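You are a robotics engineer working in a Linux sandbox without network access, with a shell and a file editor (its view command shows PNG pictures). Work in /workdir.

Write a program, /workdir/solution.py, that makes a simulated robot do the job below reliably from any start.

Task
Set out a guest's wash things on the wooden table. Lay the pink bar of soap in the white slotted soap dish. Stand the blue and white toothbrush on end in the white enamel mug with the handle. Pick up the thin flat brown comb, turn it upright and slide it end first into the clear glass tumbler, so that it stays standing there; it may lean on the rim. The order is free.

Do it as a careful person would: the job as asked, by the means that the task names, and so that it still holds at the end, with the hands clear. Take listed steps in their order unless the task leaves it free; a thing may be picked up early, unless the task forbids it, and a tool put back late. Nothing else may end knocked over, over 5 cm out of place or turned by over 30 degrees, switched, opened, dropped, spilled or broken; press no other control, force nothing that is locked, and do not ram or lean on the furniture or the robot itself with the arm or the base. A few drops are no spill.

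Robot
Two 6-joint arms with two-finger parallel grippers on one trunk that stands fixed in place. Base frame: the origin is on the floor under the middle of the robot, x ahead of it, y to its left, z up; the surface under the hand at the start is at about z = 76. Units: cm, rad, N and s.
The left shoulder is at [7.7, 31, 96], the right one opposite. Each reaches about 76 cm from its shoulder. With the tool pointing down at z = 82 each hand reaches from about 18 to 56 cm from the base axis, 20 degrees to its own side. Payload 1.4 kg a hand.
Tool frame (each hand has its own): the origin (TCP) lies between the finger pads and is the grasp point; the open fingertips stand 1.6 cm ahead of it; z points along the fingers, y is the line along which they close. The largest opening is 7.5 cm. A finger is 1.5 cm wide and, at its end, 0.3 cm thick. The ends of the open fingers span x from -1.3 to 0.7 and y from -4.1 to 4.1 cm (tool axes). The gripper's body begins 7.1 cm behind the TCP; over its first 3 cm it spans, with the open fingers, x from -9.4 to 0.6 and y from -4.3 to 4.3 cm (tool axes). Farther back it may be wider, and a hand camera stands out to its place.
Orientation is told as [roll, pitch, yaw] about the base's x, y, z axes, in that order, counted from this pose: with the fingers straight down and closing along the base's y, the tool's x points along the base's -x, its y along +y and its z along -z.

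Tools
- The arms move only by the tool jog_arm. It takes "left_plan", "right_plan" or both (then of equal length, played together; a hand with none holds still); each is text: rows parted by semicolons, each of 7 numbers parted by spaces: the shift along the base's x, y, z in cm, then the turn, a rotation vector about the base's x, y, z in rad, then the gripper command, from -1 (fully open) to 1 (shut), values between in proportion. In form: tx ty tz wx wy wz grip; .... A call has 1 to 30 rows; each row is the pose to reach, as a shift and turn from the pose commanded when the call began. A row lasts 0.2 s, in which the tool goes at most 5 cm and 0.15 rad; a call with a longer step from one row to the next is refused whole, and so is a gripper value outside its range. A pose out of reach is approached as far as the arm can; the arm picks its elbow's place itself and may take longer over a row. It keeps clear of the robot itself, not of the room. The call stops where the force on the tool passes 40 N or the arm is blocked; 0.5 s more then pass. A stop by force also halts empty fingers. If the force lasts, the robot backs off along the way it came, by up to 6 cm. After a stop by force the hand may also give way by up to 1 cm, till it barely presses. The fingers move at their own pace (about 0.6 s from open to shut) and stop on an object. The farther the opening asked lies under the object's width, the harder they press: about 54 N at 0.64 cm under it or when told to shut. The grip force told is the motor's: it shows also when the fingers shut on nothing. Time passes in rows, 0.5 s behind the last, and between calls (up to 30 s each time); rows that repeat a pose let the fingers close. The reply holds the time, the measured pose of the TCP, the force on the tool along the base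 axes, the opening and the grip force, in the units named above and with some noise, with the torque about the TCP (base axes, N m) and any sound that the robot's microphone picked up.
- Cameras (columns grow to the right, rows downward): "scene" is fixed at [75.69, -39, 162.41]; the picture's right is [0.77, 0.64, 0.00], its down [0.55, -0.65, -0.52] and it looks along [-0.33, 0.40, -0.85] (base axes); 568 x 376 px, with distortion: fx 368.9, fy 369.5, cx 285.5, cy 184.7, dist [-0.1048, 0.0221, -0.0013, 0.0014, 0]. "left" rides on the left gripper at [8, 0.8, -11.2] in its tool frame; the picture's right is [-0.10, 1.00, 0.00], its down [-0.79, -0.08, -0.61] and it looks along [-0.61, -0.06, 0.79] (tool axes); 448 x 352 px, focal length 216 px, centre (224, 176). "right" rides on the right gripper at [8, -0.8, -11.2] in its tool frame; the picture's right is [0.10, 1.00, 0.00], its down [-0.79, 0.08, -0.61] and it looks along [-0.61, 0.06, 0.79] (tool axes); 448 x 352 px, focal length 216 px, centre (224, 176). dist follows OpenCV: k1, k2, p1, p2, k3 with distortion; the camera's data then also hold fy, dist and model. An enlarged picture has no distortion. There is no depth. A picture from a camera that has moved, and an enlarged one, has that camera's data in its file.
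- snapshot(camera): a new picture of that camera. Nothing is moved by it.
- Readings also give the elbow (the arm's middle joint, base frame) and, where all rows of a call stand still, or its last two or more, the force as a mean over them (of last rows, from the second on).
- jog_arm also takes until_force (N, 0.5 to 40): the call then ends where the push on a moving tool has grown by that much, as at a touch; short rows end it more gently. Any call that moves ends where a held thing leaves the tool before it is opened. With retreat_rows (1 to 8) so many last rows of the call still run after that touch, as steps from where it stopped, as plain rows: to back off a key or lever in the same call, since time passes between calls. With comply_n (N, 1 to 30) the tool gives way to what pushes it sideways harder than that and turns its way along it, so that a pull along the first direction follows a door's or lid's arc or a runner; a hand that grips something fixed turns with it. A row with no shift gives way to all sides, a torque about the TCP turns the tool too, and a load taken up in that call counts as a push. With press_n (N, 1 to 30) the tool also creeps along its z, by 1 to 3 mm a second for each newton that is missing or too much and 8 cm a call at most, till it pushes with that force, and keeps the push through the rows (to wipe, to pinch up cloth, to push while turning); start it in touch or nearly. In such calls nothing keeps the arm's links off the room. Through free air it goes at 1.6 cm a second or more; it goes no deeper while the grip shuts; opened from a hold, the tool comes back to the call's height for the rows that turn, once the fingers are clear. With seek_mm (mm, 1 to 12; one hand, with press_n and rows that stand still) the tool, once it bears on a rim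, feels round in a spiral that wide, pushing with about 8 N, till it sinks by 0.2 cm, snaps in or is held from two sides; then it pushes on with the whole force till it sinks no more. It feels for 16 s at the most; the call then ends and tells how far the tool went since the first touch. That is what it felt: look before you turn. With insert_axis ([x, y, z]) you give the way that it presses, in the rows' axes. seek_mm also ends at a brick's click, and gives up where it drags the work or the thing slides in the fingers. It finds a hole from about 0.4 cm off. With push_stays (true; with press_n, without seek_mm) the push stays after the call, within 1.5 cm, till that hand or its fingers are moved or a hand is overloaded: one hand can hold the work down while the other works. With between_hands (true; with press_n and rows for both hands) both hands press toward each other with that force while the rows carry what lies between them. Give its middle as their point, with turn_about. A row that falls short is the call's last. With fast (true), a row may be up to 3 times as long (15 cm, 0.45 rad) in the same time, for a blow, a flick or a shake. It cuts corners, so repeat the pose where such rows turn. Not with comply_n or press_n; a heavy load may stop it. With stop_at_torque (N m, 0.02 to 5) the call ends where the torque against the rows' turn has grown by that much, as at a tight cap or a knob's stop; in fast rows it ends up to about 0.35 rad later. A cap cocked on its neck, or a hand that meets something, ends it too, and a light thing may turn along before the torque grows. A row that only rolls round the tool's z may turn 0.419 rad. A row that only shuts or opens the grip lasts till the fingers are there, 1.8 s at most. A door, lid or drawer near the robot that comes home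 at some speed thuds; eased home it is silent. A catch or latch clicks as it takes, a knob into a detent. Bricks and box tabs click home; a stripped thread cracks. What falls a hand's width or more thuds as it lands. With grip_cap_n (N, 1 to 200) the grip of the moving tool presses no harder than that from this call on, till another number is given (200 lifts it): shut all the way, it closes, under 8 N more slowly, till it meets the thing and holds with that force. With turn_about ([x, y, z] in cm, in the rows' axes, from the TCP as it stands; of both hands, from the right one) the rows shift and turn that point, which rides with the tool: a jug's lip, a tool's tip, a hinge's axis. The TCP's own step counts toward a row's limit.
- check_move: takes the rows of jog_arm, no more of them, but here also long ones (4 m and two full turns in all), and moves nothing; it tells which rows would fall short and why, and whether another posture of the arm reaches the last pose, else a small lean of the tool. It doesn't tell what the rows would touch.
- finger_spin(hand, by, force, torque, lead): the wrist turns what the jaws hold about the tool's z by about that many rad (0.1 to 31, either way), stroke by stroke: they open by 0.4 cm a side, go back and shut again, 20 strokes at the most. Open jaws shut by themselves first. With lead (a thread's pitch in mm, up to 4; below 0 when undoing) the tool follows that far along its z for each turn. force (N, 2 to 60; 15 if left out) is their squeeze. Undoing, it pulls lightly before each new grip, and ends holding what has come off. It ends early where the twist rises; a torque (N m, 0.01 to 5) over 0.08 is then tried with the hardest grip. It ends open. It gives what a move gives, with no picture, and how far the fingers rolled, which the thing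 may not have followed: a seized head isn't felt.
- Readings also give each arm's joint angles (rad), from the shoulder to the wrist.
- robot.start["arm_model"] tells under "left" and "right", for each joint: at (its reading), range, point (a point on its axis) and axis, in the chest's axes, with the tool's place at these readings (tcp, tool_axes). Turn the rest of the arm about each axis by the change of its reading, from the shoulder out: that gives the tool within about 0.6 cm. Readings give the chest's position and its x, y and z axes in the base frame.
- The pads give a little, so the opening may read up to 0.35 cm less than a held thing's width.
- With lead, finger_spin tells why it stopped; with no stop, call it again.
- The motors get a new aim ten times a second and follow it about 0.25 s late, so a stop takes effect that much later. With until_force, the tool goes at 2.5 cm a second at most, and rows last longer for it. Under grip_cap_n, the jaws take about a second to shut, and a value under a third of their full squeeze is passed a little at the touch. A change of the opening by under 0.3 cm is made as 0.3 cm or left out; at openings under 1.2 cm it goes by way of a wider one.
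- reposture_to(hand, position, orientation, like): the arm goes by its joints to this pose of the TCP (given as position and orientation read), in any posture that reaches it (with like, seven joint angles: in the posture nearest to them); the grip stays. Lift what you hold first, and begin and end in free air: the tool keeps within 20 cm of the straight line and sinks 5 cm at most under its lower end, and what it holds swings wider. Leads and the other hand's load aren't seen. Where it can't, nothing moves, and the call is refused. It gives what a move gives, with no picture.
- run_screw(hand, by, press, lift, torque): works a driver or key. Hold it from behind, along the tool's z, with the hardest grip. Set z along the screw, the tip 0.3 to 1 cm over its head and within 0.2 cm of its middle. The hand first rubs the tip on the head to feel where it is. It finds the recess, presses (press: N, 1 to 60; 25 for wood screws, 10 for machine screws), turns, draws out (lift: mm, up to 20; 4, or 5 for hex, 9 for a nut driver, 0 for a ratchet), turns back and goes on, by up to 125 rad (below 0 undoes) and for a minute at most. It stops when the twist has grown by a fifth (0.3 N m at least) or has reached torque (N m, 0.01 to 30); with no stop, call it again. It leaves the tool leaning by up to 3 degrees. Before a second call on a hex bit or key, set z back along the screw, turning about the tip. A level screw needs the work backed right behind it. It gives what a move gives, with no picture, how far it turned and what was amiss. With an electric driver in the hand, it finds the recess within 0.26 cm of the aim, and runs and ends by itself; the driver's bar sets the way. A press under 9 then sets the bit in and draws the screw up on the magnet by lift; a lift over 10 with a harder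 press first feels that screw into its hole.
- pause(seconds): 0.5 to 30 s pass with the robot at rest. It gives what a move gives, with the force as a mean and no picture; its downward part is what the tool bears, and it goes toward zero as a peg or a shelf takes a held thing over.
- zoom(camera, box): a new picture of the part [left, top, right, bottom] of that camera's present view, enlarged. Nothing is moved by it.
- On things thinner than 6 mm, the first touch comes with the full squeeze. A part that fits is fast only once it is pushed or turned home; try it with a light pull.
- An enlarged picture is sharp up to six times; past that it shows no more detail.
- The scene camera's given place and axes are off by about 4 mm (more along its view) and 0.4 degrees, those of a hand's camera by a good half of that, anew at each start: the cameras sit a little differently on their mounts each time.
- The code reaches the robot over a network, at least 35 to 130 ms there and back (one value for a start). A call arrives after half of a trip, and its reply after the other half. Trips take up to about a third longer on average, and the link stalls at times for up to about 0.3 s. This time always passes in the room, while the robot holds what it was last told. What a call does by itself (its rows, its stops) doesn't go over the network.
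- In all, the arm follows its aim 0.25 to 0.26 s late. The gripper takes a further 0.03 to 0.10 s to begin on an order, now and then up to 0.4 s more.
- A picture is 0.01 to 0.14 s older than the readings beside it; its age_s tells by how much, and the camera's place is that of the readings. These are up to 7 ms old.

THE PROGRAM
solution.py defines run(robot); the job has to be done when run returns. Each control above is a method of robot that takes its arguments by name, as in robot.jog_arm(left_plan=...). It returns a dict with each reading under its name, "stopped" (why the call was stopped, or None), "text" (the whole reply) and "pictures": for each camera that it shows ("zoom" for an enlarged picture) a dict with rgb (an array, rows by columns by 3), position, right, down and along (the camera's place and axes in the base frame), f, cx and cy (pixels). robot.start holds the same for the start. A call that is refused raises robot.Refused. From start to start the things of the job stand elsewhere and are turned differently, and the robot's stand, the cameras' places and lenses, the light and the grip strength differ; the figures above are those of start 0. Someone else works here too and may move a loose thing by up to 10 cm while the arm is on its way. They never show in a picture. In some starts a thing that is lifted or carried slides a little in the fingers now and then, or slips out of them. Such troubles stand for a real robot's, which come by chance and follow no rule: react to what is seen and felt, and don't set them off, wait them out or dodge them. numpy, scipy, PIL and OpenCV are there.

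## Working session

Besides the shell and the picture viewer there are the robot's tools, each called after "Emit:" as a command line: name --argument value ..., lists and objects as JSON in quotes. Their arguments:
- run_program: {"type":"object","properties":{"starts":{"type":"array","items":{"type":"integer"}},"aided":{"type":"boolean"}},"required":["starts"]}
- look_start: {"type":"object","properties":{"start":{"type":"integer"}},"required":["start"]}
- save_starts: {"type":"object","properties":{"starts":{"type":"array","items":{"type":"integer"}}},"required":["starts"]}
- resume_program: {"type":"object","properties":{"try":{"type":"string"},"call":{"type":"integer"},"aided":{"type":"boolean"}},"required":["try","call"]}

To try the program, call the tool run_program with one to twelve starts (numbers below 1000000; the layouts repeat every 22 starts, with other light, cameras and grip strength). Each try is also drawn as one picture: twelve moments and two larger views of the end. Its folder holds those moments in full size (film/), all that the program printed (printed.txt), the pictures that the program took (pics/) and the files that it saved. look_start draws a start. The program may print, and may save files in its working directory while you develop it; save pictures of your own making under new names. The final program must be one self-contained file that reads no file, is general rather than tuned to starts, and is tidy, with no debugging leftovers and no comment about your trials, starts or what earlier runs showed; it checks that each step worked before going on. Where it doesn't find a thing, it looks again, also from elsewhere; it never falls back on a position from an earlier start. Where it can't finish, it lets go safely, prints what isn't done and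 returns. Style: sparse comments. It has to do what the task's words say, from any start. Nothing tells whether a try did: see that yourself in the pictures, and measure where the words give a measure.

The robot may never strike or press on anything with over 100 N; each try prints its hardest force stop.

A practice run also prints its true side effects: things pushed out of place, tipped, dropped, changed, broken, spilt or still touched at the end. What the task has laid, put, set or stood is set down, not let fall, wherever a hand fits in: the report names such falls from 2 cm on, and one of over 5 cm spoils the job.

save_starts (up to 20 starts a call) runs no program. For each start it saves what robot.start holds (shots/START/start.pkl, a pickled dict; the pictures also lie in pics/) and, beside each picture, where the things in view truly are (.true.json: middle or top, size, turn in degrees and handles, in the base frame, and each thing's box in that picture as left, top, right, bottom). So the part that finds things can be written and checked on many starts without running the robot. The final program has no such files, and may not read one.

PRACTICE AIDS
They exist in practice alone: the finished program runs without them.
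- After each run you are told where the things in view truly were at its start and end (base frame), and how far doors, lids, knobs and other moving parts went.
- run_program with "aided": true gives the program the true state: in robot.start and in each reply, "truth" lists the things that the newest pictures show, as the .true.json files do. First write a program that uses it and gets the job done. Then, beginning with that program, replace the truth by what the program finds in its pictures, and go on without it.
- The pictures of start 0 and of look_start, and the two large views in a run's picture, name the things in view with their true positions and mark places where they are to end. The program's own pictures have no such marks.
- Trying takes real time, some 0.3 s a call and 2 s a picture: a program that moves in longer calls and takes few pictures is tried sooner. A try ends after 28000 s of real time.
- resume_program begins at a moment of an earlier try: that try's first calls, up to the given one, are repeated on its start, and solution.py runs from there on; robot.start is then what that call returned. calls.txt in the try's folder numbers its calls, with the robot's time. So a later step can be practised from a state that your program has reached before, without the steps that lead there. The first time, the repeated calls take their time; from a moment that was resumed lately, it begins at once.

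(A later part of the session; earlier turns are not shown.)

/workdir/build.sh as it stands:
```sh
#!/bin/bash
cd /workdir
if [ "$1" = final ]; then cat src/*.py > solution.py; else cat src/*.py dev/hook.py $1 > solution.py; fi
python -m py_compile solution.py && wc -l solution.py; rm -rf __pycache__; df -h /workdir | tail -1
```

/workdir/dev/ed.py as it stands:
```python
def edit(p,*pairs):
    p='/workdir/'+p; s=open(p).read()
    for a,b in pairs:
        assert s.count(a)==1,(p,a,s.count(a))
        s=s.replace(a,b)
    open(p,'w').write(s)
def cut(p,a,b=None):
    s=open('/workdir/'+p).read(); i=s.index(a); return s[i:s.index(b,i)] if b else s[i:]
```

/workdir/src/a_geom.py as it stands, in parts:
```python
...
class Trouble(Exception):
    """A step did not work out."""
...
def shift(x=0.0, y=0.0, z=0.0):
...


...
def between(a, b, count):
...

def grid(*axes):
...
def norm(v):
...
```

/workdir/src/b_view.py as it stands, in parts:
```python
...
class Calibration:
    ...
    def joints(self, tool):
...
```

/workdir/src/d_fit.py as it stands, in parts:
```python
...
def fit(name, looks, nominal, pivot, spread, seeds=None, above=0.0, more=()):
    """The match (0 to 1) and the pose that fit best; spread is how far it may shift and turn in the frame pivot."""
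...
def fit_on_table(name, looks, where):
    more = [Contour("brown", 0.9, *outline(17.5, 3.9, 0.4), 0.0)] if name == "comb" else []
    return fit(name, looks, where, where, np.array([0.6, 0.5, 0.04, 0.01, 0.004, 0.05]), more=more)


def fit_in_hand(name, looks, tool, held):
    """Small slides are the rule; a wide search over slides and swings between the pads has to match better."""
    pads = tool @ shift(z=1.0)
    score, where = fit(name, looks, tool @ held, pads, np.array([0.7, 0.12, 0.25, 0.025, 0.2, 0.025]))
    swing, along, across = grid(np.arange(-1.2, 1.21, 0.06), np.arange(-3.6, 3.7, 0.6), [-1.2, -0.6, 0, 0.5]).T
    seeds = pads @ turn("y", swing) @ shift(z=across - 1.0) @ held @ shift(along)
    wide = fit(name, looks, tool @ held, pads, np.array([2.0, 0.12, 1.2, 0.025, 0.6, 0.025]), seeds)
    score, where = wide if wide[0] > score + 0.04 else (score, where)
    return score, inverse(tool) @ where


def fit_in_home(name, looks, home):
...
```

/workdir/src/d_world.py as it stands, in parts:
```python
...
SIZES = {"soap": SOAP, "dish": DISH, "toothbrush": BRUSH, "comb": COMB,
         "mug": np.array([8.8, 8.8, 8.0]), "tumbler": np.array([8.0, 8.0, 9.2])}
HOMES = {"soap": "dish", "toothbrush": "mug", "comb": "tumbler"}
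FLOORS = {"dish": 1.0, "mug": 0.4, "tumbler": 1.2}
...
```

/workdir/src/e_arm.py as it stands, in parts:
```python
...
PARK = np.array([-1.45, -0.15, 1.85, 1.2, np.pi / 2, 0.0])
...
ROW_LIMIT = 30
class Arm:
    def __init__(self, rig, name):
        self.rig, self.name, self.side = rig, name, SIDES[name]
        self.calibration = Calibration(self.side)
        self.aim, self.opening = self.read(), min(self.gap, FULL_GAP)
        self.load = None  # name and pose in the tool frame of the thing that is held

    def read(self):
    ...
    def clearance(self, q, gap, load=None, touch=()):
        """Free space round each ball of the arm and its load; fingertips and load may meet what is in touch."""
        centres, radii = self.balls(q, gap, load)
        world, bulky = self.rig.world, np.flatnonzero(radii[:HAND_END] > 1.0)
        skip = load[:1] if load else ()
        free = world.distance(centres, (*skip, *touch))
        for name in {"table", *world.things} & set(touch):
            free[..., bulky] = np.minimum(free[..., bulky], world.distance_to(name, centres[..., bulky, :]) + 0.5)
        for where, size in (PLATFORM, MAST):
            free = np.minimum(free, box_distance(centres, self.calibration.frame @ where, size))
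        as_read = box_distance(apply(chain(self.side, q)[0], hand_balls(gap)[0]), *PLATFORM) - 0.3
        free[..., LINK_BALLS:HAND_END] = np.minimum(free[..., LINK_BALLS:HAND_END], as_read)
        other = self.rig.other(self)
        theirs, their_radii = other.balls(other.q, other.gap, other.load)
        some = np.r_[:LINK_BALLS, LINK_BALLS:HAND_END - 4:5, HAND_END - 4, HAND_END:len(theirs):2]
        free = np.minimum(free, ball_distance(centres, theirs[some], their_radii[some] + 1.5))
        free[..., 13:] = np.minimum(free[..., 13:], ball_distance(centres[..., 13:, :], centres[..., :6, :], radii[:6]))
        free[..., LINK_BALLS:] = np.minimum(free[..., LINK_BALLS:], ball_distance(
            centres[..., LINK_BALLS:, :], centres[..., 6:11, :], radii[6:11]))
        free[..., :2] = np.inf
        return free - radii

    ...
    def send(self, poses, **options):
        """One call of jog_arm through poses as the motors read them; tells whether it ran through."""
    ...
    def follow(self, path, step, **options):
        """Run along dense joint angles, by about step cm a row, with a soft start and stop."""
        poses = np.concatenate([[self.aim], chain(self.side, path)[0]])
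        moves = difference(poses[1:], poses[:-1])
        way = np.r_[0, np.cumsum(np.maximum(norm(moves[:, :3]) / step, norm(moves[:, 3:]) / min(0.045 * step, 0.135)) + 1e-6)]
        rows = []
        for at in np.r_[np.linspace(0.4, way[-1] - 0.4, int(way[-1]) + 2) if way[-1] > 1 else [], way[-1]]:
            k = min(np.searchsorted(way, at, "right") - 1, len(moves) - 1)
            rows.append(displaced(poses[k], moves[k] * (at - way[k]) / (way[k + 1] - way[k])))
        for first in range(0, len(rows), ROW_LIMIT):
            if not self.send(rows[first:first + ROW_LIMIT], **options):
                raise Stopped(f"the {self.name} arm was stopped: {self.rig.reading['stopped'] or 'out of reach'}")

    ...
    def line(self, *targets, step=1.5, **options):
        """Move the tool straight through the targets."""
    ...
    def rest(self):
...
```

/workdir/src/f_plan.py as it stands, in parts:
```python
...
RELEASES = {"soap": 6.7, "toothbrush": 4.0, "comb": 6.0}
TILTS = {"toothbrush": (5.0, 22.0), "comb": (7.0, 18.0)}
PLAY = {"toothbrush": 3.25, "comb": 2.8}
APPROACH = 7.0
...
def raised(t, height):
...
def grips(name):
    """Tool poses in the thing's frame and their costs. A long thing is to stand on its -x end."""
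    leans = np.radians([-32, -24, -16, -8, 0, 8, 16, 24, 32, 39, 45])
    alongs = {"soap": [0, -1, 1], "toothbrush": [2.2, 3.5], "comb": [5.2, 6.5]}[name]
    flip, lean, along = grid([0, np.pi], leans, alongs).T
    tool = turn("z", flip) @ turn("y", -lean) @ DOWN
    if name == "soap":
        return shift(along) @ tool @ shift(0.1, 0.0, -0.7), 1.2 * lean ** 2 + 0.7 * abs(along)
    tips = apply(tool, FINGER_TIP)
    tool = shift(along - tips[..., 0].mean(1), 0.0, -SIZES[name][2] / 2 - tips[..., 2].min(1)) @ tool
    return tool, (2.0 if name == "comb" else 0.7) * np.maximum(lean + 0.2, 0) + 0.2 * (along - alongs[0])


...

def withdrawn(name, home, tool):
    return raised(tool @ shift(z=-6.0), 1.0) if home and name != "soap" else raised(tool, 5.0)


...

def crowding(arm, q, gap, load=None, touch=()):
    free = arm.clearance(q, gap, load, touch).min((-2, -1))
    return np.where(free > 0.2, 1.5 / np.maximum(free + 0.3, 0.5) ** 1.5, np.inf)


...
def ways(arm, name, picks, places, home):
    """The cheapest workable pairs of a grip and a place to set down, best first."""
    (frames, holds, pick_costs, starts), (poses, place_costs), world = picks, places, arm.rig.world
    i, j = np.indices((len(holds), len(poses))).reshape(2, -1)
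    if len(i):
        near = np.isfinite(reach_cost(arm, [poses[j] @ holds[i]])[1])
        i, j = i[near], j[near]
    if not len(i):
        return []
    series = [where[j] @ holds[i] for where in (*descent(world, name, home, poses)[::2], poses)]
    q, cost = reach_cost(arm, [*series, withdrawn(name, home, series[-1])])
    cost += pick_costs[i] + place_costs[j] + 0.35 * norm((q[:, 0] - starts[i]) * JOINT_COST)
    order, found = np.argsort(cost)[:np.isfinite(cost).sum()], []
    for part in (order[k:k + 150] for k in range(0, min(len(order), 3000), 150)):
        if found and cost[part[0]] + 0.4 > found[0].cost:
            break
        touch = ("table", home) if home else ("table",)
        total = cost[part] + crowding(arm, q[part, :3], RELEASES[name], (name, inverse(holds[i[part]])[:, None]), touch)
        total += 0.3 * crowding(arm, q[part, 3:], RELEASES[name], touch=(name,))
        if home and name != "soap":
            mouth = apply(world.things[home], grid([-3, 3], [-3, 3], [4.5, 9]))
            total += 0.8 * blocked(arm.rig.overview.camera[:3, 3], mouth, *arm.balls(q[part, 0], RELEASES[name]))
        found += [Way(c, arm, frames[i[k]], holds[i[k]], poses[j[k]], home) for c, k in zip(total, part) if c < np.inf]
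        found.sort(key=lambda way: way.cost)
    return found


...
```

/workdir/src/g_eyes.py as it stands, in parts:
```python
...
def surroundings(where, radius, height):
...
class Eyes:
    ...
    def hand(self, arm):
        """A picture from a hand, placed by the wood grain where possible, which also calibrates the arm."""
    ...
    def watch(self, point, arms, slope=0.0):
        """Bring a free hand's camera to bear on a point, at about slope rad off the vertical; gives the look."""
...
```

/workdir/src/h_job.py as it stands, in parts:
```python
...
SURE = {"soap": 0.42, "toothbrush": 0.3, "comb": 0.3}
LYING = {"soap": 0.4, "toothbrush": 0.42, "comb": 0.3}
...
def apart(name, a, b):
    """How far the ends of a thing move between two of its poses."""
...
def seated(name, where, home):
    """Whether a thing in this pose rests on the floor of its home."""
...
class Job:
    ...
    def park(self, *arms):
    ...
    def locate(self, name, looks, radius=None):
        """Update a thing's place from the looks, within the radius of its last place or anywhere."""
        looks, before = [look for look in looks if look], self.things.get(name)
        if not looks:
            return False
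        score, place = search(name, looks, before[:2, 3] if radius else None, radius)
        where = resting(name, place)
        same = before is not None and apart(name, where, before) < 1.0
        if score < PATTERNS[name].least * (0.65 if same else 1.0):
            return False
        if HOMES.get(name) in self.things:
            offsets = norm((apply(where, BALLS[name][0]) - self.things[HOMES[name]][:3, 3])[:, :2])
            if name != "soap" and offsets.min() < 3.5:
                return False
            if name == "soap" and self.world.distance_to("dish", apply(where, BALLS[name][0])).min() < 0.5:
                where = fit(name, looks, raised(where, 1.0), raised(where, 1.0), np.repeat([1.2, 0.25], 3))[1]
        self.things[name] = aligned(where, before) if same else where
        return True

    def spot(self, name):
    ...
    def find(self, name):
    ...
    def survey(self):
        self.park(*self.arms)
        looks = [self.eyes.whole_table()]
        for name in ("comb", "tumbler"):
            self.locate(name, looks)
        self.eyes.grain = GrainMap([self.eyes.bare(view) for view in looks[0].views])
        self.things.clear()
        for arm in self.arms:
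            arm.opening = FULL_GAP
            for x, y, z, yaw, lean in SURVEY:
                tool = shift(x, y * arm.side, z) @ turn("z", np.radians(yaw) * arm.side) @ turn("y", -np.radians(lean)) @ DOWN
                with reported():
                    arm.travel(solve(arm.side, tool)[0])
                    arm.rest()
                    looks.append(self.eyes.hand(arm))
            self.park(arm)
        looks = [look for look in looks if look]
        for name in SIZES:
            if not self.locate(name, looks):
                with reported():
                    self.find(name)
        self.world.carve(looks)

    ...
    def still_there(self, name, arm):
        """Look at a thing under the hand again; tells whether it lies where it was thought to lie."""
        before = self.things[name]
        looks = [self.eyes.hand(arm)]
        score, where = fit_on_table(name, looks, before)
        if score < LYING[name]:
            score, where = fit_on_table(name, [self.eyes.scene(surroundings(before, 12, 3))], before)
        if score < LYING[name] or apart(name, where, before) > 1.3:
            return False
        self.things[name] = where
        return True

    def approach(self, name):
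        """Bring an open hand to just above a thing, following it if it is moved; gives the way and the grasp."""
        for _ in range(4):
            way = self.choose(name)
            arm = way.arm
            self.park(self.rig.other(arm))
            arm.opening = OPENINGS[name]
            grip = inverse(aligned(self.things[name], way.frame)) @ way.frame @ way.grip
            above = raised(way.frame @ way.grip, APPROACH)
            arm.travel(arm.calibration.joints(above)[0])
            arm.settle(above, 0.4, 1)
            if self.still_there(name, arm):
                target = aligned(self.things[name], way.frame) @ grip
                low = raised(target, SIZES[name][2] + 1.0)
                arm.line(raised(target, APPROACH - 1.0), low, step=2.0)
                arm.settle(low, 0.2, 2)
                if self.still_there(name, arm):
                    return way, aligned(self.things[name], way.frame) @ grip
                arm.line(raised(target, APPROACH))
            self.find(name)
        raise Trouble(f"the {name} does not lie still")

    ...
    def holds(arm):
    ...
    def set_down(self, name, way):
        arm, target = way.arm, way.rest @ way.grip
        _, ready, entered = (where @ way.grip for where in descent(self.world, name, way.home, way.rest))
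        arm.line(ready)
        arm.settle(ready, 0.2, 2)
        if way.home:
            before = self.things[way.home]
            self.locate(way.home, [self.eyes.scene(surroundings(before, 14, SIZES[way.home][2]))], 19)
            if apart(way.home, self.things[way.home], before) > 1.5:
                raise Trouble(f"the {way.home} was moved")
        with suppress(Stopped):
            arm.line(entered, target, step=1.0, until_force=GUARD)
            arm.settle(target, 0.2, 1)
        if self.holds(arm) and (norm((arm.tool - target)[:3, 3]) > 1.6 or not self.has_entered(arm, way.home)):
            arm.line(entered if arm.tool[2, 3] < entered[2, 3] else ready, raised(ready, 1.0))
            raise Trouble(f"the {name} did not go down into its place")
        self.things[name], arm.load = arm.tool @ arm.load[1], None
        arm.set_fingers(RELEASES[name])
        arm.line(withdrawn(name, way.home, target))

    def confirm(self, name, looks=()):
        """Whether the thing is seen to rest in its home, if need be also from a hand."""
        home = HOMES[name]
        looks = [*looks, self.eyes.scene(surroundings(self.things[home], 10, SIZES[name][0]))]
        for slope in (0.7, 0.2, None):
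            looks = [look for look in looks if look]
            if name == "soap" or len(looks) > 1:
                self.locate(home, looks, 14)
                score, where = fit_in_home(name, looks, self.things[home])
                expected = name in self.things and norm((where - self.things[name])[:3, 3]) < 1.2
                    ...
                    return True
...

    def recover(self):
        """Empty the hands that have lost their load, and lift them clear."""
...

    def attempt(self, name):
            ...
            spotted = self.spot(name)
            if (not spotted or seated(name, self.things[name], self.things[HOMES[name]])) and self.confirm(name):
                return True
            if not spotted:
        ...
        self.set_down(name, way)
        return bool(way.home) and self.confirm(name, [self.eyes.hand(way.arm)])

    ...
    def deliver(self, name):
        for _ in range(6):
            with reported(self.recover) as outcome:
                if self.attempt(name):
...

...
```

```bash
cd /workdir && cat > /tmp/e5.py <<'EOF'
exec(open('/workdir/dev/ed.py').read())
E='src/e_arm.py'
edit(E,
('''            if not self.send(rows[first:first + ROW_LIMIT], **options):
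''','''            part = rows[first:first + ROW_LIMIT]
            if not self.send(part, **options) and (self.rig.reading["stopped"] or not self.send(between(self.aim, part[-1], 4))):
'''),
('centres[..., :6, :], radii[:6]))','centres[..., :6, :], radii[:6] + 0.8))'),
('        self.load = None  #','        self.shunned = []  # tool poses at which something went wrong\n        self.load = None  #'))
F='src/f_plan.py'
edit(F,
('TILTS = {"toothbrush": (5.0, 22.0), "comb": (7.0, 18.0)}','TILTS = {"toothbrush": (6.0, 22.0), "comb": (8.0, 18.0)}\nBACK_OFF = {"toothbrush": 15.0, "comb": 12.5}'),
('"toothbrush": [2.2, 3.5], "comb": [5.2, 6.5]}[name]','"toothbrush": [2.2, 3.5, -1.5, -5], "comb": [5.2, 6.5, 0.5]}[name]'),
('0.2 * (along - alongs[0])','0.2 * abs(along - alongs[0])'),
(cut(F,'def withdrawn','def crowding'),'''def withdrawal(name, home, tool):
    """Tool poses that take the open hand out of the range in which a standing thing can topple."""
    if home and name != "soap":
        return [raised(tool @ shift(z=-BACK_OFF[name] * share), share) for share in (0.5, 1.0)]
    return [raised(tool, 5.0)]


def reach_cost(arm, series):
    """Joints along each series of tool poses, and a cost that grows toward the limits and near past failures."""
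    tools = np.stack(series, -3)
    q, room = arm.calibration.joints(tools)
    cost = np.where(room.min(-1) > 0.04, 0.1 / np.maximum(room.min(-1), 0.04), np.inf)
    for tool in arm.shunned:
        cost += 0.7 * (norm((tools - tool)[..., :3, 1:] * [15, 15, 1]).max(-1) < 2.5).any(-1)
    return q, cost


'''),
('''    i, j = np.indices((len(holds), len(poses))).reshape(2, -1)
''','''    i, j = np.indices((len(holds), len(poses))).reshape(2, -1)
    if home and name != "soap":
        above_rim = holds[i, 0, 3] + SIZES[name][0] / 2 > SIZES[home][2] - FLOORS[home] + 2.4
        i, j = i[above_rim], j[above_rim]
'''),
('[*series, withdrawn(name, home, series[-1])]','[*series, *withdrawal(name, home, series[-1])]'))
D='src/d_fit.py'
edit(D,
('np.array([0.6, 0.5, 0.04, 0.01, 0.004, 0.05]), more=more)','np.array([0.6, 0.5, 0.04, 0.01, 0.004, 0.2 if name == "soap" else 0.05]), more=more)'),
('''    swing, along, across = grid(np.arange(-1.2, 1.21, 0.06), np.arange(-3.6, 3.7, 0.6), [-1.2, -0.6, 0, 0.5]).T
''','''    swing, along, across = np.r_[grid(np.arange(-1.2, 1.21, 0.06), np.arange(-3.6, 3.7, 0.6), [-1.2, -0.6, 0, 0.5]),
                                 grid([-0.05, 0, 0.05], np.arange(-0.5, 0.5, 0.02) * SIZES[name][0], [0])].T
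'''),
('np.array([2.0, 0.12, 1.2, 0.025, 0.6, 0.025]), seeds)','np.array([3.5, 0.12, 1.8, 0.025, 0.6, 0.025]), seeds)'))
H='src/h_job.py'
edit(H,
('''                where = fit(name, looks, raised(where, 1.0), raised(where, 1.0), np.repeat([1.2, 0.25], 3))[1]
''','''                where = fit(name, looks, raised(where, 1.0), raised(where, 1.0), np.repeat([1.2, 0.25], 3))[1]
            elif name == "soap":
                where = fit_on_table(name, looks[:2], where)[1]
'''),
('''        if score < LYING[name] or apart(name, where, before) > 1.3:
            return False
        self.things[name] = where
        return True
''','''        if score < LYING[name]:
            raise Trouble(f"the {name} is not where it was")
        self.things[name] = where
        return apart(name, where, before) < 1.3
'''),
('''                arm.line(raised(target, APPROACH))
            self.find(name)
''','''                arm.line(raised(target, APPROACH))
'''),
('arm.line(withdrawn(name, way.home, target))','arm.line(*withdrawal(name, way.home, target))'),
(cut(H,'    def confirm','    def recover'),'''    def confirm(self, name, close=None, likely=False):
        """Whether the thing is seen to rest in its home; a weaker match will do where that is likely anyway."""
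        home = HOMES[name]
        scene = self.eyes.scene(surroundings(self.things[home], 10, SIZES[name][0]))
        for slope in (0.7, 0.2, None):
            looks = [look for look in (scene, close) if look]
            if name == "soap" or close:
                self.locate(home, looks, 14)
                score, where = fit_in_home(name, looks, self.things[home])
                expected = name in self.things and norm((where - self.things[name])[:3, 3]) < 1.2
                if score > SURE[name] * (0.73 if likely or expected else 1.0) and seated(name, where, self.things[home]):
                    self.things[name] = where
                    return True
            if slope:
                self.park(*self.arms)
                close = self.eyes.watch(raised(self.things[home], SIZES[home][2] / 2)[:3, 3], self.arms, slope)
        return False

'''),
('''            arm.rest()
            if norm(arm.q - PARK) < 0.15 or self.holds(arm):
                continue
''','''            arm.rest()
            arm.shunned.append(arm.tool)
            if norm(arm.q - PARK) < 0.15 or self.holds(arm):
                continue
'''),
('and self.confirm(name):\n                return True','and self.confirm(name, likely=True):\n                return True'),
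('self.confirm(name, [self.eyes.hand(way.arm)])','self.confirm(name, self.eyes.hand(way.arm))'),
('for _ in range(6):\n            with reported','for _ in range(8):\n            with reported'))
EOF
python /tmp/e5.py && python dev/t11.py 2>&1 | cut -c1-200
```

```text
/workdir/dev/t11.py:22: RuntimeWarning: invalid value encountered in arccos
  if n=='soap': o+=' t%2.0f'%np.degrees(np.arccos(w.rest[2,2]))
 0 | 2.6 l flip0 lean  45 dn 45 0.3s t 0 | 1.1 r flip0 lean -24 dn 60 0.3s | 1.5 l flip0 lean  -8 dn 74 0.4s
 1 | 1.9 l flip0 lean  24 dn 24 0.3s tnan | 1.6 r flip0 lean -32 dn 52 0.2s | 1.4 l flip0 lean  -8 dn 74 0.2s
 2 | 1.9 l flip0 lean  32 dn 32 0.4s t 0 | 1.2 r flip0 lean -16 dn 68 0.2s | 3.0 r flip0 lean -16 dn 66 0.2s
 3 | 2.1 r flip1 lean  39 dn 39 0.2s tnan | 2.3 r flip1 lean  -8 dn  8 3.1s RELAY [ 37. -32.] | 1.3 r flip0 lean -24 dn 60 0.2s | 1.4 l flip0 lean  -8 dn 74 0.4s
 4 | 5.0 l flip1 lean  24 dn 31 0.2s t21 | 1.2 r flip0 lean -16 dn 68 0.2s | 1.5 l flip0 lean  -8 dn 74 0.3s
 5 | 3.2 l flip1 lean  16 dn 21 0.1s t14 | 2.1 r flip1 lean  -8 dn  8 2.2s RELAY [ 32.5 -32. ] | 1.4 r flip0 lean -24 dn 60 0.2s | 1.2 l flip0 lean -16 dn 66 0.4s
 6 | 2.4 l flip1 lean  45 dn 45 0.1s t 0 | 1.8 r flip0 lean  -8 dn 76 0.2s | 1.1 l flip0 lean -16 dn 66 0.3s
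 7 | 1.8 l flip0 lean  24 dn 24 0.1s t 0 | 4.3 r flip0 lean   8 dn 76 0.1s | 1.1 l flip0 lean -24 dn 58 0.2s
 8 | 1.7 l flip1 lean  24 dn 24 0.1s t 0 | 1.7 r flip0 lean -32 dn 52 0.2s | 1.4 l flip0 lean -16 dn 66 0.3s
 9 | 1.5 l flip0 lean  24 dn 24 0.1s t 0 | 1.3 r flip0 lean -16 dn 68 0.2s | 1.2 l flip0 lean -24 dn 58 0.3s
10 | 2.2 l flip1 lean  39 dn 39 0.1s t 0 | 1.2 r flip0 lean -24 dn 60 0.2s | 1.8 l flip0 lean  -8 dn 74 0.3s
11 | 1.3 l flip1 lean  16 dn 16 0.1s t 0 | 2.7 r flip1 lean -24 dn 24 2.3s RELAY [ 32.5 -32. ] | 1.3 r flip0 lean -24 dn 60 0.2s | 1.9 l flip0 lean -16 dn 66 0.4s
12 | 2.3 l flip1 lean  -0 dn  7 0.1s t 7 | 1.2 r flip0 lean -24 dn 60 0.2s | 1.1 l flip0 lean -16 dn 66 0.4s
13 | 2.2 l flip1 lean   8 dn 11 0.1s t 7 | 1.3 r flip0 lean -16 dn 68 0.5s | 1.3 l flip0 lean -16 dn 66 0.3s
14 | 2.4 l flip0 lean  45 dn 45 0.2s t 0 | 1.2 r flip0 lean -24 dn 60 0.2s | 1.4 l flip0 lean  -8 dn 74 0.5s
15 | 5.4 l flip0 lean  45 dn 53 5.5s t15 | 3.8 r flip0 lean   8 dn 76 0.2s | 1.3 l flip0 lean -24 dn 58 0.2s
16 | 1.9 l flip0 lean  32 dn 32 0.2s t 0 | 2.4 r flip1 lean -16 dn 16 2.9s RELAY [ 32.5 -32. ] | 1.2 r flip0 lean -24 dn 60 0.2s | 3.7 l flip0 lean   0 dn 82 0.3s
17 | 3.5 l flip0 lean  45 dn 52 0.1s t 7 | 3.2 r flip1 lean   8 dn  8 2.4s RELAY [ 37. -32.] | 1.3 r flip0 lean -24 dn 60 0.2s | 1.2 l flip0 lean -16 dn 66 0.3s
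18 | 4.6 l flip1 lean  45 dn 47 0.1s t14 | 2.4 r flip0 lean   0 dn 84 0.2s | 1.7 l flip0 lean  -8 dn 74 0.2s
19 | 3.1 l flip1 lean  45 dn 45 0.1s t 7 | 2.3 r flip0 lean -24 dn 60 0.2s | 1.0 l flip0 lean -16 dn 66 0.3s
20 | 2.8 l flip0 lean  39 dn 39 0.1s t 0 | 1.3 r flip0 lean -16 dn 68 0.2s | 1.7 l flip0 lean -16 dn 66 0.3s
21 | 2.1 l flip1 lean  -0 dn  7 0.1s t 7 | 1.4 r flip0 lean -16 dn 68 0.1s | 1.4 l flip0 lean -16 dn 66 0.2s
```

```bash
cd /workdir && ./build.sh
```

```text
1750 solution.py
/dev/vda        252G  4.0G   78G   5% /
```

Emit:
run_program --starts '[8,14,6,103,110,112,113,115,121]' --aided true

```text
start 8: the program ran to its end; ended at 247 s after 156 calls; force stops 0; side effects: none; picture: runs/018_start8/film.png
truly, at the start (base frame, cm): bar of soap middle [43.9, 26.0, 77.5], turned 90.0 degrees; soap dish top [56.9, 20.5, 77.0], turned 9.0 degrees; toothbrush middle [22.8, -27.3, 76.8], turned -89.0 degrees; comb middle [25.7, 17.3, 76.2], turned 4.0 degrees; tumbler top [26.5, 2.5, 77.2], turned -35.0 degrees; tumbler middle [26.5, 2.5, 80.6], turned -35.0 degrees; enamel mug middle [53.3, -1.1, 80.0], turned 96.0 degrees; soap dish middle [56.9, 20.5, 77.2], turned 9.0 degrees; sponge middle [50.0, 37.0, 77.6]; nail brush middle [48.0, 49.0, 77.7], turned -15.0 degrees
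truly, at the end (base frame, cm): bar of soap middle [56.8, 20.6, 78.4], turned 8.0 degrees; soap dish top [56.9, 20.5, 77.0], turned 9.0 degrees; toothbrush middle [56.0, -0.8, 85.9], turned 39.0 degrees; comb middle [26.9, -0.4, 85.9], turned -80.0 degrees; tumbler top [26.5, 2.5, 77.2], turned -35.0 degrees; wipes pack flap middle [37.7, -55.3, 79.7], turned to -0.0 degrees (shut 0.0, open 176.0); wet wipe middle [37.8, -55.8, 78.3], its own corners [[45.8, -49.2, 78.3], [28.0, -52.2, 78.3], [28.7, -55.9, 78.4], [46.4, -52.9, 78.4]], 66% lying open; wipes pack middle [37.7, -55.3, 77.8], turned -170.0 degrees; nail brush middle [48.0, 49.0, 77.7], turned -15.0 degrees
truly, parts that move: wipes pack flap turns from 0 (shut) to 176 (open) degrees: -0 at the start, -0 to -0 on the way, -0 at the end; shampoo bottle lid turns from 0 (shut) to 150 (open) degrees: -0 at the start, -0 to -0 on the way, -0 at the end; soap pump slides from 0 (shut) to 13 (open) mm: -0 at the start, -0 to -0 on the way, -0 at the end
Trouble: the left arm was stopped: stopped in row 7 (left hand): the held thing left the tool; the commanded pose is now the measured one.
Trouble: the left arm was stopped: stopped in row 10 (left hand): the held thing left the tool; the commanded pose is now the measured one.
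The soap is in the dish.
The toothbrush is in the mug.
The comb is in the tumbler.

start 14: the program ran to its end; ended at 254 s after 149 calls; force stops 0; side effects: none; picture: runs/018_start14/film.png
truly, at the start (base frame, cm): bar of soap middle [51.4, 21.3, 77.5], turned -60.0 degrees; soap dish top [62.7, 1.5, 77.0], turned -49.0 degrees; toothbrush middle [39.7, -25.1, 76.8], turned -101.0 degrees; comb middle [27.9, 12.8, 76.2], turned 136.0 degrees; tumbler top [25.4, -9.2, 77.2], turned -106.0 degrees; tumbler middle [25.4, -9.2, 80.6], turned -106.0 degrees; nail brush middle [53.0, 49.0, 77.7], turned -15.0 degrees; enamel mug middle [58.8, -17.4, 80.0], turned 113.0 degrees; sponge middle [55.0, 37.0, 77.6]; soap dish middle [62.7, 1.5, 77.2], turned -49.0 degrees; waste tub middle [68.0, 55.0, 81.3], turned -90.0 degrees
truly, at the end (base frame, cm): bar of soap middle [62.7, 1.8, 78.4], turned -49.0 degrees; soap dish top [62.7, 1.5, 77.0], turned -49.0 degrees; toothbrush middle [62.5, -18.0, 85.9], turned 22.0 degrees; mug top [59.4, -18.8, 76.4], turned 113.0 degrees; comb middle [25.2, -11.6, 84.6], turned 86.0 degrees; tumbler top [25.4, -9.2, 77.2], turned -106.0 degrees; wipes pack flap middle [42.7, -55.3, 79.7], turned to -0.0 degrees (shut 0.0, open 176.0); wet wipe middle [42.8, -55.8, 78.3], its own corners [[50.8, -49.2, 78.3], [33.0, -52.2, 78.3], [33.7, -55.9, 78.4], [51.4, -52.9, 78.4]], 66% lying open; wipes pack middle [42.7, -55.4, 77.8], turned -170.0 degrees
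truly, parts that move: wipes pack flap turns from 0 (shut) to 176 (open) degrees: -0 at the start, -0 to -0 on the way, -0 at the end; shampoo bottle lid turns from 0 (shut) to 150 (open) degrees: -0 at the start, -0 to -0 on the way, -0 at the end
The soap is in the dish.
The toothbrush is in the mug.
The comb is in the tumbler.

start 6: the program ran to its end; ended at 252 s after 157 calls; force stops 0; side effects: none; picture: runs/018_start6/film.png
truly, at the start (base frame, cm): bar of soap middle [57.9, 30.3, 77.5], turned 149.0 degrees; soap dish top [64.6, 8.3, 77.0], turned 128.0 degrees; toothbrush middle [50.7, -27.4, 76.8], turned -69.0 degrees; comb middle [33.5, 8.8, 76.2], turned 71.0 degrees; tumbler middle [52.5, -7.9, 80.6], turned 137.0 degrees; nail brush middle [53.0, 54.0, 77.7], turned -15.0 degrees; sponge middle [55.0, 42.0, 77.6]; wipes pack flap middle [42.7, -50.3, 79.7], turned to -0.0 degrees (shut 0.0, open 176.0); wipes pack middle [42.7, -50.4, 77.8], turned -170.0 degrees; wet wipe middle [42.8, -50.8, 78.3], its own corners [[50.8, -44.2, 78.3], [33.0, -47.2, 78.3], [33.7, -50.9, 78.4], [51.4, -47.9, 78.4]], 66% lying open
truly, at the end (base frame, cm): bar of soap middle [64.1, 8.2, 78.4], turned 127.0 degrees; soap dish top [64.5, 8.2, 77.0], turned 128.0 degrees; toothbrush middle [74.9, -21.7, 85.9], turned 1.0 degrees; comb middle [54.5, -9.2, 84.6], turned -33.0 degrees; wipes pack flap middle [42.7, -50.3, 79.7], turned to -0.0 degrees (shut 0.0, open 176.0); wet wipe middle [42.8, -50.8, 78.3], its own corners [[50.8, -44.2, 78.3], [33.0, -47.2, 78.3], [33.7, -50.9, 78.4], [51.4, -47.9, 78.4]], 66% lying open; wipes pack middle [42.7, -50.4, 77.8], turned -170.0 degrees
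truly, parts that move: wipes pack flap turns from 0 (shut) to 176 (open) degrees: -0 at the start, -0 to -0 on the way, -0 at the end; shampoo bottle lid turns from 0 (shut) to 150 (open) degrees: -0 at the start, -0 to -0 on the way, -0 at the end; soap pump slides from 0 (shut) to 13 (open) mm: -0 at the start, -0 to -0 on the way, -0 at the end
Trouble: the left arm was stopped: stopped in row 7 (left hand): the held thing left the tool; the commanded pose is now the measured one.
The soap is in the dish.
The toothbrush is in the mug.
The comb is in the tumbler.

start 103: the program ran to its end; ended at 371 s after 231 calls; force stops 0; side effects: none; picture: runs/018_start103/film.png
truly, at the start (base frame, cm): bar of soap middle [46.4, 22.0, 77.5], turned -90.0 degrees; soap dish top [67.3, 5.5, 77.0], turned 104.0 degrees; toothbrush middle [44.2, -20.8, 76.8], turned 100.0 degrees; mug top [61.3, -12.3, 76.4], turned -116.0 degrees; comb middle [38.2, 14.1, 76.2], turned -79.0 degrees; tumbler top [39.7, -4.9, 77.2], turned 3.0 degrees; tumbler middle [39.7, -4.9, 80.6], turned 3.0 degrees; enamel mug middle [60.6, -13.7, 80.0], turned -116.0 degrees; wipes pack flap middle [57.7, -50.3, 79.7], turned to -0.0 degrees (shut 0.0, open 176.0); wipes pack middle [57.7, -50.4, 77.8], turned -170.0 degrees; wet wipe middle [57.8, -50.8, 78.3], its own corners [[65.8, -44.2, 78.3], [48.0, -47.2, 78.3], [48.7, -50.9, 78.4], [66.4, -47.9, 78.4]], 66% lying open
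truly, at the end (base frame, cm): bar of soap middle [68.0, 6.0, 78.4], turned -66.0 degrees; soap dish top [67.4, 5.5, 77.0], turned 103.0 degrees; toothbrush middle [63.9, -10.7, 85.9], turned 27.0 degrees; mug top [61.3, -12.3, 76.4], turned -116.0 degrees; comb middle [42.4, -4.3, 85.8], turned 13.0 degrees; tumbler top [39.5, -4.9, 77.2], turned 3.0 degrees
truly, parts that move: wipes pack flap turns from 0 (shut) to 176 (open) degrees: -0 at the start, -0 to -0 on the way, -0 at the end; shampoo bottle lid turns from 0 (shut) to 150 (open) degrees: -0 at the start, -0 to -0 on the way, -0 at the end
Trouble: the toothbrush is not where it was.
Trouble: the right arm was stopped: stopped in row 8 (right hand): the held thing left the tool; the commanded pose is now the measured one.
Trouble: the right arm was stopped: stopped in row 8 (right hand): the held thing left the tool; the commanded pose is now the measured one.
Trouble: the left arm was stopped: stopped in row 15 (left hand): the held thing left the tool; the commanded pose is now the measured one.
The soap is in the dish.
The toothbrush is in the mug.
The comb is in the tumbler.

start 110: the program ran to its end; ended at 214 s after 132 calls; force stops 0; side effects: none; picture: runs/018_start110/film.png
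truly, at the start (base frame, cm): bar of soap middle [58.4, 22.8, 77.5], turned -79.0 degrees; soap dish top [61.2, 0.7, 77.0], turned -6.0 degrees; toothbrush middle [39.5, -26.6, 76.8], turned -84.0 degrees; mug top [58.5, -27.4, 76.4], turned -179.0 degrees; comb middle [34.1, 13.7, 76.2], turned 7.0 degrees; tumbler middle [35.6, -2.4, 80.6], turned -108.0 degrees; enamel mug middle [57.0, -27.4, 80.0], turned -179.0 degrees; nail brush middle [53.0, 54.0, 77.7], turned -15.0 degrees; wipes pack flap middle [42.7, -50.3, 79.7], turned to -0.0 degrees (shut 0.0, open 176.0); sponge middle [55.0, 42.0, 77.6]; wipes pack middle [42.7, -50.4, 77.8], turned -170.0 degrees; wet wipe middle [42.8, -50.8, 78.3], its own corners [[50.8, -44.2, 78.3], [33.0, -47.2, 78.3], [33.7, -50.9, 78.4], [51.4, -47.9, 78.4]], 66% lying open; soap dish middle [61.2, 0.7, 77.2], turned -6.0 degrees
truly, at the end (base frame, cm): bar of soap middle [61.5, 0.7, 78.4], turned -5.0 degrees; soap dish top [61.2, 0.7, 77.0], turned -5.0 degrees; toothbrush middle [61.5, -26.4, 85.9], turned 14.0 degrees; mug top [58.6, -27.4, 76.4], turned -179.0 degrees; comb middle [36.1, -4.8, 84.6], turned -77.0 degrees; wipes pack flap middle [42.7, -50.3, 79.7], turned to -0.0 degrees (shut 0.0, open 176.0); wet wipe middle [42.8, -50.8, 78.3], its own corners [[50.8, -44.2, 78.3], [33.0, -47.2, 78.3], [33.7, -50.9, 78.4], [51.4, -47.9, 78.4]], 66% lying open; wipes pack middle [42.7, -50.4, 77.8], turned -170.0 degrees
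truly, parts that move: wipes pack flap turns from 0 (shut) to 176 (open) degrees: -0 at the start, -0 to -0 on the way, -0 at the end; shampoo bottle lid turns from 0 (shut) to 150 (open) degrees: -0 at the start, -0 to -0 on the way, -0 at the end; soap pump slides from 0 (shut) to 13 (open) mm: -0 at the start, -0 to -0 on the way, -0 at the end
The soap is in the dish.
The toothbrush is in the mug.
The comb is in the tumbler.

start 112: the program ran to its end; ended at 243 s after 145 calls; force stops 0; side effects: none; picture: runs/018_start112/film.png
truly, at the start (base frame, cm): bar of soap middle [43.4, 6.9, 77.5], turned -95.0 degrees; soap dish top [54.7, -1.6, 77.0], turned 116.0 degrees; toothbrush middle [27.0, -37.2, 76.8], turned -53.0 degrees; comb middle [32.7, -4.2, 76.2], turned 107.0 degrees; wipes pack flap middle [37.7, -55.3, 79.7], turned to -0.0 degrees (shut 0.0, open 176.0); tumbler middle [28.3, -19.3, 80.6], turned -98.0 degrees; enamel mug middle [52.2, -35.9, 80.0], turned 142.0 degrees; wet wipe middle [37.8, -55.8, 78.3], its own corners [[45.8, -49.2, 78.3], [28.0, -52.2, 78.3], [28.7, -55.9, 78.4], [46.4, -52.9, 78.4]], 66% lying open; wipes pack middle [37.7, -55.4, 77.8], turned -170.0 degrees; sponge middle [50.0, 37.0, 77.6]; nail brush middle [48.0, 49.0, 77.7], turned -15.0 degrees; waste tub middle [63.0, 55.0, 81.3], turned -90.0 degrees
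truly, at the end (base frame, cm): bar of soap middle [54.7, -1.3, 78.4], turned -63.0 degrees; soap dish top [54.7, -1.6, 77.0], turned 116.0 degrees; toothbrush middle [56.0, -36.3, 83.7], turned 7.0 degrees; comb middle [29.0, -17.0, 84.6], turned -107.0 degrees; wipes pack flap middle [37.7, -55.3, 79.7], turned to -0.0 degrees (shut 0.0, open 176.0); wet wipe middle [37.8, -55.8, 78.3], its own corners [[45.8, -49.2, 78.3], [28.0, -52.2, 78.3], [28.7, -55.9, 78.4], [46.4, -52.9, 78.4]], 66% lying open; wipes pack middle [37.7, -55.4, 77.8], turned -170.0 degrees; tumbler middle [28.3, -19.3, 80.6], turned -98.0 degrees
truly, parts that move: wipes pack flap turns from 0 (shut) to 176 (open) degrees: -0 at the start, -0 to -0 on the way, -0 at the end; shampoo bottle lid turns from 0 (shut) to 150 (open) degrees: -0 at the start, -0 to -0 on the way, -0 at the end; body wash bottle lid turns from 0 (shut) to 150 (open) degrees: -0 at the start, -0 to -0 on the way, -0 at the end
Trouble: the comb is not where it was.
The soap is in the dish.
The toothbrush is in the mug.
The comb is in the tumbler.

start 113: the program ran to its end; ended at 302 s after 166 calls; force stops 0; side effects: none; picture: runs/018_start113/film.png
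truly, at the start (base frame, cm): bar of soap middle [51.7, 10.5, 77.5], turned -121.0 degrees; soap dish top [58.9, -2.3, 77.0], turned 16.0 degrees; toothbrush middle [24.9, -35.1, 76.8], turned 116.0 degrees; comb middle [25.7, 9.3, 76.2], turned 152.0 degrees; tumbler top [29.2, -16.8, 77.2], turned 10.0 degrees; tumbler middle [29.2, -16.8, 80.6], turned 10.0 degrees; nail brush middle [48.0, 49.0, 77.7], turned -15.0 degrees; sponge middle [50.0, 37.0, 77.6]; enamel mug middle [62.2, -24.2, 80.0], turned 95.0 degrees; wipes pack flap middle [37.7, -55.3, 79.7], turned to -0.0 degrees (shut 0.0, open 176.0); wipes pack middle [37.7, -55.4, 77.8], turned -170.0 degrees; wet wipe middle [37.8, -55.8, 78.3], its own corners [[45.8, -49.2, 78.3], [28.0, -52.2, 78.3], [28.7, -55.9, 78.4], [46.4, -52.9, 78.4]], 66% lying open; waste tub middle [63.0, 55.0, 81.3], turned -90.0 degrees; soap dish middle [58.9, -2.3, 77.2], turned 16.0 degrees
truly, at the end (base frame, cm): bar of soap middle [58.8, -2.4, 78.4], turned -163.0 degrees; soap dish top [58.9, -2.3, 77.0], turned 16.0 degrees; toothbrush middle [61.9, -28.8, 83.6], turned -79.0 degrees; comb middle [29.7, -19.2, 84.6], turned 101.0 degrees; wipes pack flap middle [37.7, -55.3, 79.7], turned to -0.0 degrees (shut 0.0, open 176.0); wet wipe middle [37.8, -55.8, 78.3], its own corners [[45.8, -49.2, 78.3], [28.0, -52.2, 78.3], [28.7, -55.9, 78.4], [46.4, -52.9, 78.4]], 66% lying open; wipes pack middle [37.7, -55.4, 77.8], turned -170.0 degrees; tumbler middle [29.2, -16.8, 80.6], turned 10.0 degrees
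truly, parts that move: wipes pack flap turns from 0 (shut) to 176 (open) degrees: -0 at the start, -0 to -0 on the way, -0 at the end; shampoo bottle lid turns from 0 (shut) to 150 (open) degrees: -0 at the start, -0 to -0 on the way, -0 at the end
Trouble: the soap is not where it was.
The soap is in the dish.
The toothbrush is in the mug.
The comb is in the tumbler.

start 115: the program ran to its end; ended at 192 s after 132 calls; force stops 0; side effects: none; picture: runs/018_start115/film.png
truly, at the start (base frame, cm): bar of soap middle [52.4, 23.5, 77.5], turned -154.0 degrees; soap dish top [56.8, 4.3, 77.0], turned -131.0 degrees; toothbrush middle [30.3, -32.0, 76.8], turned 143.0 degrees; comb middle [24.3, 3.6, 76.2], turned 68.0 degrees; tumbler middle [37.2, -9.4, 80.6], turned 51.0 degrees; enamel mug middle [53.6, -19.4, 80.0], turned -94.0 degrees; sponge middle [50.0, 42.0, 77.6]; nail brush middle [48.0, 54.0, 77.7], turned -15.0 degrees; wipes pack flap middle [37.7, -50.3, 79.7], turned to -0.0 degrees (shut 0.0, open 176.0); wipes pack middle [37.7, -50.4, 77.8], turned -170.0 degrees; wet wipe middle [37.8, -50.8, 78.3], its own corners [[45.8, -44.2, 78.3], [28.0, -47.2, 78.3], [28.7, -50.9, 78.4], [46.4, -47.9, 78.4]], 66% lying open; soap dish middle [56.8, 4.3, 77.2], turned -131.0 degrees; waste tub middle [63.0, 60.0, 81.3], turned -90.0 degrees
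truly, at the end (base frame, cm): bar of soap middle [56.4, 5.1, 78.4], turned -132.0 degrees; soap dish top [56.6, 4.5, 77.0], turned -131.0 degrees; toothbrush middle [39.6, -18.3, 76.8], turned 171.0 degrees; comb middle [37.6, -12.3, 85.9], turned -84.0 degrees; wipes pack flap middle [37.7, -50.3, 79.7], turned to -0.0 degrees (shut 0.0, open 176.0); wet wipe middle [37.8, -50.8, 78.3], its own corners [[45.8, -44.2, 78.3], [28.0, -47.2, 78.3], [28.7, -50.9, 78.4], [46.4, -47.9, 78.4]], 66% lying open; wipes pack middle [37.7, -50.4, 77.8], turned -170.0 degrees
truly, parts that move: wipes pack flap turns from 0 (shut) to 176 (open) degrees: -0 at the start, -0 to -0 on the way, -0 at the end; shampoo bottle lid turns from 0 (shut) to 150 (open) degrees: -0 at the start, -0 to -0 on the way, -0 at the end
Trouble: the right arm was stopped: stopped in row 11 (right hand): the held thing left the tool; the commanded pose is now the measured one.
Trouble: there is no way to take the toothbrush to the mug.
Trouble: there is no way to take the toothbrush to the mug.
The soap is in the dish.
Not done: the toothbrush was not seen in the mug.
The comb is in the tumbler.

start 121: the program ran to its end; ended at 314 s after 185 calls; force stops 0; side effects: none; picture: runs/018_start121/film.png
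truly, at the start (base frame, cm): bar of soap middle [41.5, 26.8, 77.5], turned 112.0 degrees; soap dish top [49.0, 12.5, 77.0], turned 180.0 degrees; toothbrush middle [21.9, -25.1, 76.8], turned 111.0 degrees; mug top [40.0, -13.1, 76.4], turned 65.0 degrees; comb middle [25.4, 12.5, 76.2], turned 29.0 degrees; wipes pack flap middle [37.7, -50.3, 79.7], turned to -0.0 degrees (shut 0.0, open 176.0); wipes pack middle [37.7, -50.3, 77.8], turned -170.0 degrees; wet wipe middle [37.8, -50.8, 78.3], its own corners [[45.8, -44.2, 78.3], [28.0, -47.2, 78.3], [28.7, -50.9, 78.4], [46.4, -47.9, 78.4]], 66% lying open; enamel mug middle [40.6, -11.7, 80.0], turned 65.0 degrees; tumbler middle [19.9, -7.3, 80.6], turned -93.0 degrees; sponge middle [50.0, 42.0, 77.6]; soap dish middle [49.0, 12.5, 77.2], turned 180.0 degrees; nail brush middle [48.0, 54.0, 77.7], turned -15.0 degrees
truly, at the end (base frame, cm): bar of soap middle [48.8, 12.3, 78.4], turned 178.0 degrees; soap dish top [49.0, 12.5, 77.0], turned 180.0 degrees; toothbrush middle [41.7, -10.5, 85.9], turned 50.0 degrees; mug top [40.0, -13.1, 76.4], turned 65.0 degrees; comb middle [19.6, -10.2, 85.9], turned -97.0 degrees; wipes pack flap middle [37.7, -50.3, 79.7], turned to -0.0 degrees (shut 0.0, open 176.0); wet wipe middle [37.8, -50.8, 78.3], its own corners [[45.8, -44.2, 78.3], [28.0, -47.2, 78.3], [28.7, -50.9, 78.4], [46.4, -47.9, 78.4]], 66% lying open; wipes pack middle [37.7, -50.3, 77.8], turned -170.0 degrees
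truly, parts that move: wipes pack flap turns from 0 (shut) to 176 (open) degrees: -0 at the start, -0 to -0 on the way, -0 at the end; shampoo bottle lid turns from 0 (shut) to 150 (open) degrees: -0 at the start, -0 to -0 on the way, -0 at the end
Trouble: the soap is not where it was.
Trouble: the left arm was stopped: stopped in row 8 (left hand): the held thing left the tool; the commanded pose is now the measured one.
The soap is in the dish.
The toothbrush is in the mug.
The comb is in the tumbler.
```

```bash
cd /workdir && ls && ls runs | tail -30 && wc -l src/*.py && python3 dev/sm.py runs/018_start115
```

```text
build.sh
dev
pics
runs
shots
solution.py
src
start0
013_start10
013_start16
013_start4
014_start16
015_start1
015_start10
015_start13
015_start16
015_start4
015_start7
016_start12
016_start14
016_start17
016_start18
016_start19
016_start20
016_start21
016_start6
016_start8
016_start9
017_start7
018_start103
018_start110
018_start112
018_start113
018_start115
018_start121
018_start14
018_start6
018_start8
  160 src/a_geom.py
  244 src/b_view.py
  183 src/c_find.py
  153 src/d_fit.py
  102 src/d_world.py
  172 src/e_arm.py
  180 src/f_plan.py
   91 src/g_eyes.py
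  391 src/h_job.py
 1676 total
018_start115 T81 
   soap 2.8l T80 T74 H37(0.5,2.6,36°) 
   soap 1.9l H38(-0.5,-1.9,24°) 
   soap 1.6l H34(-0.0,0.3,25°) C62 
   toot 5.0r T82 T79 « row 11 (right hand): the held thing left the tool» 
   toot NONE 
   toot NONE 
   toot NONE «there is no way to take the toothbrush to the mug.» 
   comb 1.2l T42 T47 H39 H37 C39(82/82) R39 R75 
   toot NONE 
   toot NONE 
   toot NONE «there is no way to take the toothbrush to the mug.» R38 R75 «Not done: the toothbrush was not seen in the mug.»
```

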